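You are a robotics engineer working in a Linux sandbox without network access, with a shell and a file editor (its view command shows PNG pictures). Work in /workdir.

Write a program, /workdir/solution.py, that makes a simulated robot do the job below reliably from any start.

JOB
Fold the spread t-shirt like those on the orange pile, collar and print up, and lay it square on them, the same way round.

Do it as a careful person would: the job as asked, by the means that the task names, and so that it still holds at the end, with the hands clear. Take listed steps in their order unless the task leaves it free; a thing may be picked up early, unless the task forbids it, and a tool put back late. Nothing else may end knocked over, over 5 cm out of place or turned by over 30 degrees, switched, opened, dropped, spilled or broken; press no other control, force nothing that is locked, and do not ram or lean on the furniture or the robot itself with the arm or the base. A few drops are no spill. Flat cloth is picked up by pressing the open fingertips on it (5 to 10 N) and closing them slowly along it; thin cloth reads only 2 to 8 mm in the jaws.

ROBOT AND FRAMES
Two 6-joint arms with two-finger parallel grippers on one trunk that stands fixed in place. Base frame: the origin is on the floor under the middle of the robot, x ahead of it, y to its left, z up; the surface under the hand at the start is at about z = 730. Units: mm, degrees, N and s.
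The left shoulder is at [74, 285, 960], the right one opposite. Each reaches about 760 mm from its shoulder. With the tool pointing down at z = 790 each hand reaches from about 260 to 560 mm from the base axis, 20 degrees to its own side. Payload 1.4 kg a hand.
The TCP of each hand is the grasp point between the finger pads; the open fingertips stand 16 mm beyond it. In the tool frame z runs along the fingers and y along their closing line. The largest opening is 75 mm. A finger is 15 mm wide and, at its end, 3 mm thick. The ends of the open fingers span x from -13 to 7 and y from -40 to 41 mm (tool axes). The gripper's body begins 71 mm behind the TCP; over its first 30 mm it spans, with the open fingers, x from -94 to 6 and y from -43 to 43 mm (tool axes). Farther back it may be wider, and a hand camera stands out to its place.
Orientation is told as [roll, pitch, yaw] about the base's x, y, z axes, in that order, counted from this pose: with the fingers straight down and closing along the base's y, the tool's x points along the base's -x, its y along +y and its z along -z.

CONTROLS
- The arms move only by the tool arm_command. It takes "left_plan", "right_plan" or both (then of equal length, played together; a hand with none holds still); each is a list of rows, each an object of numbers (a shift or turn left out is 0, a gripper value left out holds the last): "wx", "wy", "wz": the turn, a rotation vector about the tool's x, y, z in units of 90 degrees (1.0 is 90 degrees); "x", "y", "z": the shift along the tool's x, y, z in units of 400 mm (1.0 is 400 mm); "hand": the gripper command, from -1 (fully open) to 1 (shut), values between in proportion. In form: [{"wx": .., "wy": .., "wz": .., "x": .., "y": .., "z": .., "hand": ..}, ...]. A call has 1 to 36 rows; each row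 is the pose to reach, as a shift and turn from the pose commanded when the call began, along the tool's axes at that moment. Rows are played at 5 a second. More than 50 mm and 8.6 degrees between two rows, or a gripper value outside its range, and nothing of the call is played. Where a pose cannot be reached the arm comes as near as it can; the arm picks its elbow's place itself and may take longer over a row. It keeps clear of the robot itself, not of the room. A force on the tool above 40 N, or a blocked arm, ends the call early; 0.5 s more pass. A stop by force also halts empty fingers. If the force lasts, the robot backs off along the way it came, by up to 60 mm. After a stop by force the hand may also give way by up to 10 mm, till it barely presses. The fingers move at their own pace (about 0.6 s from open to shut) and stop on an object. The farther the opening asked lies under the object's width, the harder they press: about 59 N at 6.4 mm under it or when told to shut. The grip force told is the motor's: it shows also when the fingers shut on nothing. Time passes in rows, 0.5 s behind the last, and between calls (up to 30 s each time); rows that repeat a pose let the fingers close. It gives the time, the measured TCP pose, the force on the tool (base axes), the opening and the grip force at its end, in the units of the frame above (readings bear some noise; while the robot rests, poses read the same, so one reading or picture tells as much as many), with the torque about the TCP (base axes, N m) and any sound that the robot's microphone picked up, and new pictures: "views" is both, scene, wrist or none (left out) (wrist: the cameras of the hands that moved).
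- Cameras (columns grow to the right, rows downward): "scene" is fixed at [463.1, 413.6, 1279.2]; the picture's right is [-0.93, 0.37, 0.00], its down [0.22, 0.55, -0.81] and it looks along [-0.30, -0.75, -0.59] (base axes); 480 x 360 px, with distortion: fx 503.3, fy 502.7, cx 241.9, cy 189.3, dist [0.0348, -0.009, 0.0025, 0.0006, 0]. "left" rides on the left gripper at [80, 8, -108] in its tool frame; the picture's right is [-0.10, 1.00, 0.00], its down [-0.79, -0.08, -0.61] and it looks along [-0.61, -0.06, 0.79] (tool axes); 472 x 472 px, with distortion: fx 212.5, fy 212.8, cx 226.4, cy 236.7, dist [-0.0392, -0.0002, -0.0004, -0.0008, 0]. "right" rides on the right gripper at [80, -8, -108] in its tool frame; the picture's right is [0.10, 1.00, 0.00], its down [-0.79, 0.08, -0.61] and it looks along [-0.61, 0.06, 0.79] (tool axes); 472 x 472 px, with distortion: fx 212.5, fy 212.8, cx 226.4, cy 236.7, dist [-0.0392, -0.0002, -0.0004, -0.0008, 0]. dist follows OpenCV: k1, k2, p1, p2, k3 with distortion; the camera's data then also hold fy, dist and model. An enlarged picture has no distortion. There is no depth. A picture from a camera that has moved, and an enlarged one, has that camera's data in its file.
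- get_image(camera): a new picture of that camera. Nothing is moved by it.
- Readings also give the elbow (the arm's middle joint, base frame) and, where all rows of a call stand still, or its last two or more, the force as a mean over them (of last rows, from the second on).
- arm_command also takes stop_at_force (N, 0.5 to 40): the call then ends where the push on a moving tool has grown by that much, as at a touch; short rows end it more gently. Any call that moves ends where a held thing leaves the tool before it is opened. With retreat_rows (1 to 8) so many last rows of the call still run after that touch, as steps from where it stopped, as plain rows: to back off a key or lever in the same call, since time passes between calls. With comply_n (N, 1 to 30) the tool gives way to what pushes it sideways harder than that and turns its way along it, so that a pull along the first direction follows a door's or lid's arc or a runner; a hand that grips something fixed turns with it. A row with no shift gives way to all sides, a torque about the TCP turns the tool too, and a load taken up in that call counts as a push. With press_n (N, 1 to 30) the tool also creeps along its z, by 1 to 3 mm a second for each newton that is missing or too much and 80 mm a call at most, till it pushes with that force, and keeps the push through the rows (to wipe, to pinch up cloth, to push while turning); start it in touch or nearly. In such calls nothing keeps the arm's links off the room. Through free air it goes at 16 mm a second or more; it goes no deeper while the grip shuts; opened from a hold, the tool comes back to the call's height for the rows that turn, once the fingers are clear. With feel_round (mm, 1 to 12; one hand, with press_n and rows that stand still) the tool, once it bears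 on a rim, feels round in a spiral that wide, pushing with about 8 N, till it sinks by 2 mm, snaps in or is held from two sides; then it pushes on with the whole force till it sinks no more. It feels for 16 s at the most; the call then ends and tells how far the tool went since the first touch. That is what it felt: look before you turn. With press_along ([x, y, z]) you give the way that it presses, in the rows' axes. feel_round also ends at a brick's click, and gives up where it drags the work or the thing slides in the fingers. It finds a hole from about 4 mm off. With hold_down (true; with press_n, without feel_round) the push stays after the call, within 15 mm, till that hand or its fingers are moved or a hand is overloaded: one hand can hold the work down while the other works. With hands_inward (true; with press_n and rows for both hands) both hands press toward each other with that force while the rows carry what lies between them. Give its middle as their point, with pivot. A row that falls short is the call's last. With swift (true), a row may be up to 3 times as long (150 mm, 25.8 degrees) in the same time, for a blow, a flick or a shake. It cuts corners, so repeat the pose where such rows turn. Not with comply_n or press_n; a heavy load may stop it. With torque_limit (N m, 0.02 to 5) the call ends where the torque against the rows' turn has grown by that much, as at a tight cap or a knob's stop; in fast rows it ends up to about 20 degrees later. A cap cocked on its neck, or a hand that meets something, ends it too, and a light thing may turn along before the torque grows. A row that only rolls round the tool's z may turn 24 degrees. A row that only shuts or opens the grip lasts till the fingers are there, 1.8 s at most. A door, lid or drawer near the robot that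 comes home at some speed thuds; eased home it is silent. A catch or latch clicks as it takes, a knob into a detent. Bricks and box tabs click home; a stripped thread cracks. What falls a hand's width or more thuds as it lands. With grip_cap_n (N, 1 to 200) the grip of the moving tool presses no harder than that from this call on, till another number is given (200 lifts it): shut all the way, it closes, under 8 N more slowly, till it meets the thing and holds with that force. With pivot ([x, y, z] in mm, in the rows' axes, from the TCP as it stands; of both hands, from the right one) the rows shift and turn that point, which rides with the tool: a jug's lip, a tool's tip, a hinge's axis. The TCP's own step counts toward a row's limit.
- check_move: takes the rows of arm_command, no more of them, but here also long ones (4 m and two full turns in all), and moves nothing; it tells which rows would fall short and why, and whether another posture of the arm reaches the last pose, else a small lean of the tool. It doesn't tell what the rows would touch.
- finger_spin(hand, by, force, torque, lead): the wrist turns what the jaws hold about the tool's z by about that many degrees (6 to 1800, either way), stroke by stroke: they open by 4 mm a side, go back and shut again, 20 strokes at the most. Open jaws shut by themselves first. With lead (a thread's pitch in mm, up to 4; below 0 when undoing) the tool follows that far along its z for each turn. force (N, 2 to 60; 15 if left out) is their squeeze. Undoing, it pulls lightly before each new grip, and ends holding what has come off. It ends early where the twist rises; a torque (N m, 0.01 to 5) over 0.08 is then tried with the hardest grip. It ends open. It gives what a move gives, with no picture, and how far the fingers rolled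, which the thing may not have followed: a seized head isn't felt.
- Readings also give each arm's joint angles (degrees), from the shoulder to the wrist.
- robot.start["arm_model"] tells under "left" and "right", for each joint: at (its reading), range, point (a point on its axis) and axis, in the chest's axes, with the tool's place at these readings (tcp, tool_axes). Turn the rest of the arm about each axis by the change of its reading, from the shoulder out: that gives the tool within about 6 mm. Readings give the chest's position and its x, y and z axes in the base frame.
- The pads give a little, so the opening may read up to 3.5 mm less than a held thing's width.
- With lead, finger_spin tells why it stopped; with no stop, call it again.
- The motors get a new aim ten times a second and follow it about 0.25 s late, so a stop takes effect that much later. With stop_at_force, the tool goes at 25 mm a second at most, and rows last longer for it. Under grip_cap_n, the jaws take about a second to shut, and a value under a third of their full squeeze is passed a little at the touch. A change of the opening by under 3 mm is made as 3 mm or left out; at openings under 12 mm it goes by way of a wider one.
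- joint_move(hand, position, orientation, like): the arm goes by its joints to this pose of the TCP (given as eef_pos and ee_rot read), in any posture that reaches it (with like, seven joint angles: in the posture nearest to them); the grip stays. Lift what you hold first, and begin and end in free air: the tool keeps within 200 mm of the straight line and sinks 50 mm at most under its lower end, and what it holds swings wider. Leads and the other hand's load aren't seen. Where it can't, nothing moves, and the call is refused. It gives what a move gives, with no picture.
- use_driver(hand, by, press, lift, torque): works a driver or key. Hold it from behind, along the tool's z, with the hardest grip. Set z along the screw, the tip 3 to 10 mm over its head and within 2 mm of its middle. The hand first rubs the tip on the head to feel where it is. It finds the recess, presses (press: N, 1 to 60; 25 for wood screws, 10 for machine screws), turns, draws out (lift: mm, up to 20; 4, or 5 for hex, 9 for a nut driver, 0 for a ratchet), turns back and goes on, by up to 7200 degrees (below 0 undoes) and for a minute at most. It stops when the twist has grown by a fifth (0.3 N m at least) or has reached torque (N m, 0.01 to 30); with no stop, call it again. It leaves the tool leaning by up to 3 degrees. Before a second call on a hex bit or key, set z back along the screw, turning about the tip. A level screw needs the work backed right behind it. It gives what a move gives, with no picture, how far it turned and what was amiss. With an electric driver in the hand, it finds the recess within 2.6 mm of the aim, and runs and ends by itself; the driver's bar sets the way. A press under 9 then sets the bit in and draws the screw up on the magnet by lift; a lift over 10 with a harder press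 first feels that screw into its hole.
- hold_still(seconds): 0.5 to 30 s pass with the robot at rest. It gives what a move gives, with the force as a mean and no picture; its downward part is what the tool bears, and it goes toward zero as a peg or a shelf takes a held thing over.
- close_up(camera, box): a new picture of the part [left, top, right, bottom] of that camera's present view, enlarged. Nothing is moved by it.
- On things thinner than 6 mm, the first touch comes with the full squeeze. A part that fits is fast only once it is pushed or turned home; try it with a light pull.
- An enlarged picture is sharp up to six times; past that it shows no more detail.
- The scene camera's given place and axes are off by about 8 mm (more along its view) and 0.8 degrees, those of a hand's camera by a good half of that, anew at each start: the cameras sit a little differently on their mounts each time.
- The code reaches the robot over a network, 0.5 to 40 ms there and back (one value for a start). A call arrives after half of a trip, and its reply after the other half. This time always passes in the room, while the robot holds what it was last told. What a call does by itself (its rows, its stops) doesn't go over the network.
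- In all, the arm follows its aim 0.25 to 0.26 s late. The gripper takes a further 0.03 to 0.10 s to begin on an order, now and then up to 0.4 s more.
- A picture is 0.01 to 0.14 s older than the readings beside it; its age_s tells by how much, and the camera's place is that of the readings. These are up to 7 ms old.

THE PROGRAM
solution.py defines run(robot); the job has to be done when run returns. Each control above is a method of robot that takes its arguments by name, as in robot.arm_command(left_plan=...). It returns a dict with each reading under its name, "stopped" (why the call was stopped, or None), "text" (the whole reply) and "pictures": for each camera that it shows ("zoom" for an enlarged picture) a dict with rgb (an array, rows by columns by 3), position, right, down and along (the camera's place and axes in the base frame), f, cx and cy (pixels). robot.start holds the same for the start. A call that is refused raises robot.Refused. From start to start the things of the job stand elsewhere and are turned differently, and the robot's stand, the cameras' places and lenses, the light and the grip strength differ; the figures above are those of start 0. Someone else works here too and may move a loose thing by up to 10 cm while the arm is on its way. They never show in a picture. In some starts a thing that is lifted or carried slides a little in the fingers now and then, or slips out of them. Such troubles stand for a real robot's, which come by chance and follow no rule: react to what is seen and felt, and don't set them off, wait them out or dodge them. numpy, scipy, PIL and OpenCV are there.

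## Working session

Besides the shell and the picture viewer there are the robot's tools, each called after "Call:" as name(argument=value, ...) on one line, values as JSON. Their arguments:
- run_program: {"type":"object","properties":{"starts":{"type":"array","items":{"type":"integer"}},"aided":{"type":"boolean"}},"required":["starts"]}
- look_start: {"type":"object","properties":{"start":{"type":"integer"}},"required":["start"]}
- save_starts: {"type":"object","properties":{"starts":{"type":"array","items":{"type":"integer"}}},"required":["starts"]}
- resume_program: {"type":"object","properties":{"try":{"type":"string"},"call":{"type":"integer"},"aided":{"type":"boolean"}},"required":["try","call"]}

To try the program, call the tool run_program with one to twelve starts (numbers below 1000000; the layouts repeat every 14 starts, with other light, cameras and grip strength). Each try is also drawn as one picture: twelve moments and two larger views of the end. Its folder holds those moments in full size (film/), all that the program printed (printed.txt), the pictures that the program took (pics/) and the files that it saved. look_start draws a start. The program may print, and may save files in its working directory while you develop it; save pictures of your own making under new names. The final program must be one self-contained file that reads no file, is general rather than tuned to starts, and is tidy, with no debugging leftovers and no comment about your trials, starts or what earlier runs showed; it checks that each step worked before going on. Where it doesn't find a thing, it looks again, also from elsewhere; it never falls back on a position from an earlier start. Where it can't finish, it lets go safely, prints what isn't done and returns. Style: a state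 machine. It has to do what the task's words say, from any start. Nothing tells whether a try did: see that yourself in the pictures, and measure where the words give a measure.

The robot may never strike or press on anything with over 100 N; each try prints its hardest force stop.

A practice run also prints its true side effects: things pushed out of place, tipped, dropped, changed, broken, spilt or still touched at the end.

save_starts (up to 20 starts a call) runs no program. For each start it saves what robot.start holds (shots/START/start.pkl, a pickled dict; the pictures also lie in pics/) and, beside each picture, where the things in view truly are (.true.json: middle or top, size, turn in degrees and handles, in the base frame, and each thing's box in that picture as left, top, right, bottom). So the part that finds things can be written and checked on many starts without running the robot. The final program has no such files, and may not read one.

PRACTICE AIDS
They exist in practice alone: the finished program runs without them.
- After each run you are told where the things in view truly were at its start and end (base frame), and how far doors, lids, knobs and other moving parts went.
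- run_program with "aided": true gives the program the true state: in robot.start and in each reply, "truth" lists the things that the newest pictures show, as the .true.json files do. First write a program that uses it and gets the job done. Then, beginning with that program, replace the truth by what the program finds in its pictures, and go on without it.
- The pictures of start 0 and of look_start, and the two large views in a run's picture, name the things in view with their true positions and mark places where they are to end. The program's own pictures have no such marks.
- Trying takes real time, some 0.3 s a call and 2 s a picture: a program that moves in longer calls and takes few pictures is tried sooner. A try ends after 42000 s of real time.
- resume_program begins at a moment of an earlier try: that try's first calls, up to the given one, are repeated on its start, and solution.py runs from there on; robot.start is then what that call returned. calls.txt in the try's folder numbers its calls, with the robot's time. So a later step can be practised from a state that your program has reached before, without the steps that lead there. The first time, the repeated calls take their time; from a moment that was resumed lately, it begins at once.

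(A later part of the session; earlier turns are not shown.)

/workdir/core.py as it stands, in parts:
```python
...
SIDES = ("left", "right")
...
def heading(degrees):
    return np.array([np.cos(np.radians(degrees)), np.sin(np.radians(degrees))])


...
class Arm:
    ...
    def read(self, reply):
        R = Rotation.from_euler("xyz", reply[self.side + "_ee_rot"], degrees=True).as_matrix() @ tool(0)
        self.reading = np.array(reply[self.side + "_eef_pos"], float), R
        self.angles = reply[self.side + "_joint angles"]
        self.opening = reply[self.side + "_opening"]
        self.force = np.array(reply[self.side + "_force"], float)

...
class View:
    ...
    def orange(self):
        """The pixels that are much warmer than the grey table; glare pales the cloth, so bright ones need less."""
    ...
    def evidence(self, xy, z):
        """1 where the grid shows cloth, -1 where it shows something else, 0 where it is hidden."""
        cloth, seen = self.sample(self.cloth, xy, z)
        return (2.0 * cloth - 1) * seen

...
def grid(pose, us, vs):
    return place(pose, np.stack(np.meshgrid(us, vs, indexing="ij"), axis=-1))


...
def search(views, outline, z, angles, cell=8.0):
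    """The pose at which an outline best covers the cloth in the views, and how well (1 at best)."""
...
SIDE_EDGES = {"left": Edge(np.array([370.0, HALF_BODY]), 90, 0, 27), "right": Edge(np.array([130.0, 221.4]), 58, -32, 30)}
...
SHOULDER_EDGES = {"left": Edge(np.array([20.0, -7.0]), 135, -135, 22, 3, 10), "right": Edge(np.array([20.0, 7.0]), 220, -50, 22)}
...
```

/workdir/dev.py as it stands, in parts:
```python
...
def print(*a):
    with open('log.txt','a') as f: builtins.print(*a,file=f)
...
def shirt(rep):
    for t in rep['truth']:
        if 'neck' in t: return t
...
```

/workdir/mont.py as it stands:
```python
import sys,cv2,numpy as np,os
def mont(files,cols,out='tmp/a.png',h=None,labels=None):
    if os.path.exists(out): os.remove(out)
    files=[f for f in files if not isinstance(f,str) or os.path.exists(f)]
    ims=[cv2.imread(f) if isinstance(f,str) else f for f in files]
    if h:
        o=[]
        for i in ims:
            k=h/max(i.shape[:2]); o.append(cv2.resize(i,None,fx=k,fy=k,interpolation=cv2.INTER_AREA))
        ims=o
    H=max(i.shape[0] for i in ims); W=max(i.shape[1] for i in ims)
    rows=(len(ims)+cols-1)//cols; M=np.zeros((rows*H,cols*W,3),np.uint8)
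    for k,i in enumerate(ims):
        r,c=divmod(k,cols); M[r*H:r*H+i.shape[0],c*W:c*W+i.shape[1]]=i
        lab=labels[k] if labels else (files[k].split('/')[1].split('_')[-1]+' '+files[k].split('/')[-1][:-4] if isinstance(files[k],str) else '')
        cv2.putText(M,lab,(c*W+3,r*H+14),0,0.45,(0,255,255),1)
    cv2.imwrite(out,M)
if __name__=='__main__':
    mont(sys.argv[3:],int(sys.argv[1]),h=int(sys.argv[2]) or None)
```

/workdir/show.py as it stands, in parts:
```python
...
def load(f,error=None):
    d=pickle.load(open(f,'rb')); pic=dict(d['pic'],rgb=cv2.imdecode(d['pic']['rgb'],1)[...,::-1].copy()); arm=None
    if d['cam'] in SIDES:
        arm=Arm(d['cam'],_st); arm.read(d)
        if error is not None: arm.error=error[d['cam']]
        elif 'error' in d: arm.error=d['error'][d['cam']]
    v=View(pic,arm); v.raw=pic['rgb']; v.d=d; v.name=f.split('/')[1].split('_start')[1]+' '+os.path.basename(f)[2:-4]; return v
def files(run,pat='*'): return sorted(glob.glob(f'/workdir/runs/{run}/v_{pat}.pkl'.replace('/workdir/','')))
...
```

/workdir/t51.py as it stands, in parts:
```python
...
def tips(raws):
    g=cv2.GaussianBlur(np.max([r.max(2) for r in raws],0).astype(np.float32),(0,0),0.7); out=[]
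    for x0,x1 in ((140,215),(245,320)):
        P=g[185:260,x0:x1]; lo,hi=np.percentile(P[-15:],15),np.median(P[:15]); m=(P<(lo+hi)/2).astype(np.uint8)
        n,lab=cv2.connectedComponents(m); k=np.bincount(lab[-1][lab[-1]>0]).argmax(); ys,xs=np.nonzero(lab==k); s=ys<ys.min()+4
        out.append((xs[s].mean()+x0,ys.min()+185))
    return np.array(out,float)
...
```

```bash
cd /workdir; cat > t54.py <<'EOF'
# what each stroke does: shirt middle, neck and top after it; the hand's travel
import sys,glob,re,numpy as np
rows=[]
for run in sys.argv[1:]:
  for d in sorted(glob.glob(f'runs/{run}_start*'),key=lambda d:int(d.split('start')[1])):
    txt=open(d+'/log.txt').read()
    if '== smooth' not in txt: continue
    T=None; out=[]; tips=[]; seq=[]
    for l in txt.split('== inspect')[0].split('\n'):
        if l.startswith('== smooth'): seq=[T]; on=1
        m=re.match(r'\s+T mid \[(.*?)\] top (\d+) neck \[(.*?)\]',l)
        if m: T=np.r_[np.fromstring(m[1],sep=' ')[:2],int(m[2]),np.fromstring(m[3],sep=' ')[:2]]
        m=re.search(r'r tip\[(.*?)\].*F\[(.*?)\] op (\S+)/',l)
        if m and seq:
            p=np.fromstring(m[1],sep=','); op=float(m[3])
            if tips and tips[-1][1]<30 and op>70 and p[2]<825: out.append('%2.0f/%sN'%(np.linalg.norm((p-tips[-1][0])[:2]),m[2].split(',')[2]))
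            if tips and tips[-1][1]>70 and op<30 and out: seq.append(T)
            tips.append((p,op))
    seq.append(T); D=np.diff(seq,axis=0)
    if len(D)==4: rows.append(D)
    print(d.split('start')[1],' | '.join(o+' m%3.0f,%3.0f t%3.0f n%3.0f,%3.0f'%tuple(x) for o,x in zip(out,D)))
print(np.mean(rows,0).round(1))
EOF
python t54.py 050
```

```text
148 27/8N m  0,  0 t  0 n  0,  0 | 25/10N m  0,  1 t -5 n -1,  2 | 30/5N m  0, -1 t -1 n  0, -1 | 28/6N m  0,  1 t -3 n  0,  2
149 26/9N m  0,  0 t -3 n  0,  1 | 23/10N m  0,  0 t  0 n  0,  0 | 19/7N m -7, -2 t -7 n -8, -3 | 27/9N m  0,  0 t  1 n -1,  3
150 28/7N m  0,  0 t  0 n  0,  0 | 19/9N m  0,  0 t -4 n -1,  0 | 27/5N m -1, -2 t  3 n -1, -3 | 28/5N m  1,  1 t -3 n  1,  0
151 25/8N m  0,  0 t  0 n  0,  0 | 25/8N m -1,  1 t  0 n -3,  5 | 25/7N m  0,  0 t -9 n -1, -2 | 25/7N m -1,  1 t  1 n -1,  4
152 26/8N m  0,  0 t  0 n  0,  0 | 26/10N m  0,  0 t  0 n  0,  0 | 30/5N m  0, -1 t -7 n -1,  0 | 28/6N m -1,  1 t  0 n -2,  3
153 27/7N m  0,  0 t -2 n  0,  0 | 28/12N m  0,  1 t -5 n  0,  0 | 26/5N m -2, -2 t  0 n -2, -3 | 29/10N m  0,  2 t -2 n  1,  1
154 28/5N m  0,  0 t -1 n  0,  1 | 22/8N m  0, -1 t -5 n -1, -1 | 28/10N m  0,  1 t -2 n  0,  1
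155 30/9N m  0,  0 t  0 n  0,  0 | 23/10N m  1, -1 t -4 n  0, -1 | 29/5N m  0,  0 t  0 n  0,  0 | 26/9N m  0,  0 t -3 n  0, -1
157 27/6N m  0,  0 t  0 n  0,  0 | 23/6N m -2,  1 t  0 n -2,  1 | 25/6N m  0, -1 t -7 n  0, -2 | 25/6N m  0,  0 t  0 n  0,  0
158 26/9N m -1,  2 t -1 n -1,  1 | 22/10N m  0,  0 t  0 n  0,  0 | 20/6N m -9, -2 t -6 n-11, -1 | 24/8N m -3, -1 t -1 n -3,  3
159 26/7N m  0,  0 t  0 n  0,  0 | 28/11N m -1,  1 t -4 n -1,  0 | 27/7N m -1, -1 t -4 n -1, -3 | 26/5N m  0,  0 t  0 n  0,  0
[[-0.1  0.2 -0.6 -0.1  0.2]
 [-0.3  0.4 -2.2 -0.8  0.7]
 [-2.  -1.2 -3.8 -2.5 -1.8]
 [-0.4  0.5 -1.  -0.5  1.5]]
```

```bash
cd /workdir; cat > t53.py <<'EOF'
# cloth beyond the inner finger along the closing line, in the pressed pictures
from show import *
for state,E in (('halve',SHOULDER_EDGES),('side',SIDE_EDGES)):
 for side in SIDES:
  out=[]
  for run in sys.argv[1:]:
   for d in sorted(glob.glob(f'runs/{run}_start*'),key=lambda d:int(d.split('start')[1])):
    job=pickle.loads(pickle.load(open(sorted(glob.glob(d+f'/state_*{state}.pkl'))[0],'rb'))[2]); d=d[5:]
    for v in [v for v in map(load,files(d,f'*{state}_{side}')[:9]) if 44<v.arm.opening<52][:2 if state=='halve' else 1]:
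        tip=v.arm.tip; ang=job.shirt[2]+E[side].outward; inner=tip[:2]-heading(ang)*24
        v.hidden[:298]=0; v.cloth=v.orange()
        us=np.arange(0,50,1.); e=v.evidence(grid(np.r_[inner[:2],ang],us,np.arange(-25,25,1.)),tip[2]+4)>0
        out.append('%s:%d'%(d.split('start')[1],(e.sum(1)>=5).sum()))
  print(state,side,' '.join(out))
EOF
python t53.py 024 038 050; cat mock.py
```

```text
halve left 30:28 87:24 88:26 89:22 90:27 91:27 92:22 93:23 94:23 95:24 96:25 97:22 112:21 113:24 114:28 115:26 116:26 116:29 117:25 118:26 119:27 120:24 121:25 122:24 123:24 148:23 149:24 150:24 151:22 152:24 153:23 154:23 155:23 156:25 156:29 157:27 158:24 159:21
halve right 30:22 87:23 88:23 89:22 90:24 91:27 92:29 93:23 94:27 95:27 96:24 97:28 112:25 113:23 114:18 115:23 116:16 116:16 117:23 118:26 119:24 120:23 121:23 122:23 123:24 148:22 149:23 150:27 151:25 152:26 153:26 154:22 155:23 156:12 156:21 157:22 158:22 159:22
side left 30:24 87:24 88:19 89:24 90:26 91:24 92:24 93:25 94:28 95:29 96:26 97:24 112:20 113:25 114:24 115:24 116:24 117:24 118:26 119:23 120:24 121:25 122:26 123:25 148:25 149:24 150:26 151:25 152:26 153:23 154:25 155:25 156:20 157:25 158:22 159:26
side right 30:31 87:34 88:31 89:30 90:32 91:32 92:29 93:32 94:31 95:31 96:34 97:30 112:32 113:31 114:33 115:32 116:30 117:31 118:29 119:31 120:30 121:31 122:29 123:30 148:31 149:31 150:31 151:31 152:31 153:32 154:30 155:28 156:34 157:30 158:29 159:30
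import pickle,sys,copy,traceback
import core,os
if os.environ.get('VARY'): import solution
from core import *
np.set_printoptions(precision=0,suppress=True,linewidth=200)
L=pickle.load(open('tmp/layouts.pkl','rb'))
class Refused(Exception): pass
class Mock:
    Refused=Refused
    def __init__(s,k):
        s.start=pickle.load(open(f'shots/{k}/start.pkl','rb')); s.arms={h:Arm(h,s.start) for h in SIDES}
        s.pose={h:s.arms[h].reading for h in SIDES}; s.op={h:75. for h in SIDES}; s.t=0; s.pile=np.r_[L[k][1][0]+90,L[k][1][1],180,187,166,785.]
        s.mount={}
        for h in SIDES:
            pic=s.start['pictures'][h]; p,R=s.pose[h]
            s.mount[h]=(R.T@(np.array(pic['position'])-p),R.T@np.array([pic['right'],pic['down'],pic['along']]).T)
        s.job=None; s.truth=L[k][0]; s.state='survey'; s.stats={}; s.calls=0; s.pics=0
    def reply(s,cams=()):
        r={'stopped':None,'text':'','time_s':s.t,'pictures':{}}
        for h in SIDES:
            p,R=s.pose[h]; r[h+'_eef_pos']=p; r[h+'_ee_rot']=Rotation.from_matrix(R@tool(0).T).as_euler('xyz',degrees=True)
            r[h+'_opening']=max(s.op[h],3.); r[h+'_force']=[0,0,max(0,(738-(p+R@FINGERTIP)[2])*.6)]; r[h+'_grip_force']=10; r[h+'_joint angles']=[0]*7
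        for c in cams:
            s.pics+=1
            pic=dict(s.start['pictures'][c]); img=np.full_like(pic['rgb'],150)
            if c in SIDES:
                p,R=s.pose[c]; A=R@s.mount[c][1]; pic.update(position=p+R@s.mount[c][0],right=A[:,0],down=A[:,1],along=A[:,2])
            pic['rgb']=img; v=View(pic)
            u=np.mgrid[:img.shape[0],:img.shape[1]][::-1].reshape(2,-1).T; key=(c,)
            if key not in s.__dict__.setdefault('rays',{}): s.rays[key]=v.rays(u)
            shirt=spread_shape(s.truth) if s.state=='survey' else s.job.shape(s.job.shirt)
            if s.state in('smooth','inspect'): s.pile[5]=820; shirt=folded_shape(s.pile)
            ink=(place(s.pile,[(100,-50),(145,-50),(145,50),(100,50)]),s.pile[5])
            for (poly,z),col in ((shirt,(220,120,50)),(folded_shape(s.pile),(220,120,50)),(ink,(90,70,140))):
                g=v.ground(s.rays[key],z); M=np.zeros((2400,2400),np.uint8); cv2.fillPoly(M,[np.round((poly+[200,1200]-0.5)*8).astype(np.int32)],1,shift=3)
                gi=np.clip(g+[200,1200],0,2399).astype(int); img.reshape(-1,3)[M[gi[:,1],gi[:,0]]>0]=col
            r['pictures'][c]=pic
        return r
    def get_image(s,camera): return {'pictures':s.reply([camera])['pictures']}
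    def check_move(s,**kw): return {'text':'every row is in reach'}
    def joint_move(s,**kw): return s.reply()
    def hold_still(s,seconds): s.t+=seconds; return s.reply()
    def arm_command(s,left_plan=None,right_plan=None,views=None,**kw):
        plans={h:p for h,p in zip(SIDES,(left_plan,right_plan)) if p}; base=dict(s.pose); n=len(next(iter(plans.values()))); assert n<=36 and all(len(p)==n for p in plans.values())
        st=s.stats.setdefault(s.state,dict(gap=999,bad=0,t=0)); st['t']+=n*.2+.5; s.calls+=1
        for i in range(n):
            for h,pl in plans.items():
                r=pl[i]; p,R=base[h]; q=(p+R@np.array([r['x'],r['y'],r['z']])*400,R@turn(np.array([r['wx'],r['wy'],r['wz']])*90))
                assert np.linalg.norm(q[0]-s.pose[h][0])<50 and np.linalg.norm(turn_of(q[1].T@s.pose[h][1]))<8.6
                s.pose[h]=q; s.op[h]=(1-r['hand'])*37.5 if 'hand' in r else s.op[h]
                a=s.arms[h].posture(*q)[0]; lim=s.arms[h].limits; c=q[0]+HAND_BALLS[:,:3]@q[1].T
                if a[2]<15 or np.any(a<lim[:,0]+1) or np.any(a>lim[:,1]-1) or np.any(np.linalg.norm(c-np.clip(c,*SHELF),axis=1)<HAND_BALLS[:,3]):
                    st['bad']+=1; st['eg']=(h,q[0].round().tolist(),a.round().tolist())
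            st['gap']=min(st['gap'],round(gap(s.arms,s.pose)))
            s.__dict__.setdefault('all',[]).append((s.state,s.calls,i,dict(s.pose),dict(s.op)))
            if os.environ.get('GAP')==s.state: print(s.calls,i,round(gap(s.arms,s.pose)),[(s.pose[h][0].round().tolist(),round(np.degrees(np.arccos(-s.pose[h][1][2,2])))) for h in SIDES])
        s.t+=n*.2+.5
        return s.reply({'wrist':list(plans),'both':list(plans)+['scene'],'scene':['scene']}.get(views,()))
core.FRICTION_LAG[:]=0.01
core.Arm.resync=lambda self: setattr(self,'told',self.reading)
for k in map(int,sys.argv[2:] or range(14)):
    if os.environ.get('VARY'): solution.vary(k)
    m=Mock(k); job=m.job=Job(m); state='survey'
    if sys.argv[1]=='v': job.note=lambda *a: print('   ',*a)
    try:
        n=0
        while state and n<14: m.state=state; state=job.step(state) if hasattr(job,'step') else getattr(job,state)(); n+=1
    except Trouble as e: print('TROUBLE',m.state,e)
    print(k,'t=%.0f calls %d pics %d'%(m.t,m.calls,m.pics),' '.join(f"{n}:{v['gap']}"+(f"!{v['bad']}{v['eg']}" if v['bad'] else '') for n,v in m.stats.items()))
    pickle.dump(m.all,open('tmp/poses.pkl','wb'))
```

```bash
cd /workdir && ls && wc -l p*.py && cat build.sh final.py
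```

```text
__pycache__
build.sh
cal.py
cal2.py
cal3.py
core.py
dev.py
exp.py
final.py
final_solution.py
kin.py
layvar.py
mock.py
mont.py
p1_head.py
p2_arm.py
p3_vision.py
p4_motion.py
p5_job.py
per.py
pics
runs
shots
show.py
solution.py
stage.py
start0
t1.py
t10.py
t10f.py
t11.py
t12.py
t13.py
t14.py
t15.py
t16.py
t17.py
t18.py
t19.py
t2.py
t20.py
t21.py
t22.py
t23.py
t24.py
t25.py
t26.py
t27.py
t28.py
t29.py
t3.py
t30.py
t31.py
t32.py
t33.py
t34.py
t35.py
t36.py
t37.py
t38.py
t39.py
t4.py
t40.py
t41.py
t42.py
t43.py
t44.py
t45.py
t46.py
t47.py
t48.py
t49.py
t5.py
t50.py
t51.py
t52.py
t53.py
t54.py
t6.py
t7.py
t8.py
t9.py
tmp
vis.py
wrap.py
   90 p1_head.py
  166 p2_arm.py
  266 p3_vision.py
  111 p4_motion.py
  628 p5_job.py
   60 per.py
 1321 total
cat p1_head.py p2_arm.py p3_vision.py p4_motion.py p5_job.py > core.py
# core.py without the development hooks -> final_solution.py
import re
s=open('core.py').read()
s=re.sub(r'    def note(_look)?\(self, \*\w+\):\n        pass\n\n','',s)
s=re.sub(r'\n *self\.note(_look)?\(.*','',s)
assert 'note' not in s
open('final_solution.py','w').write(s)
```

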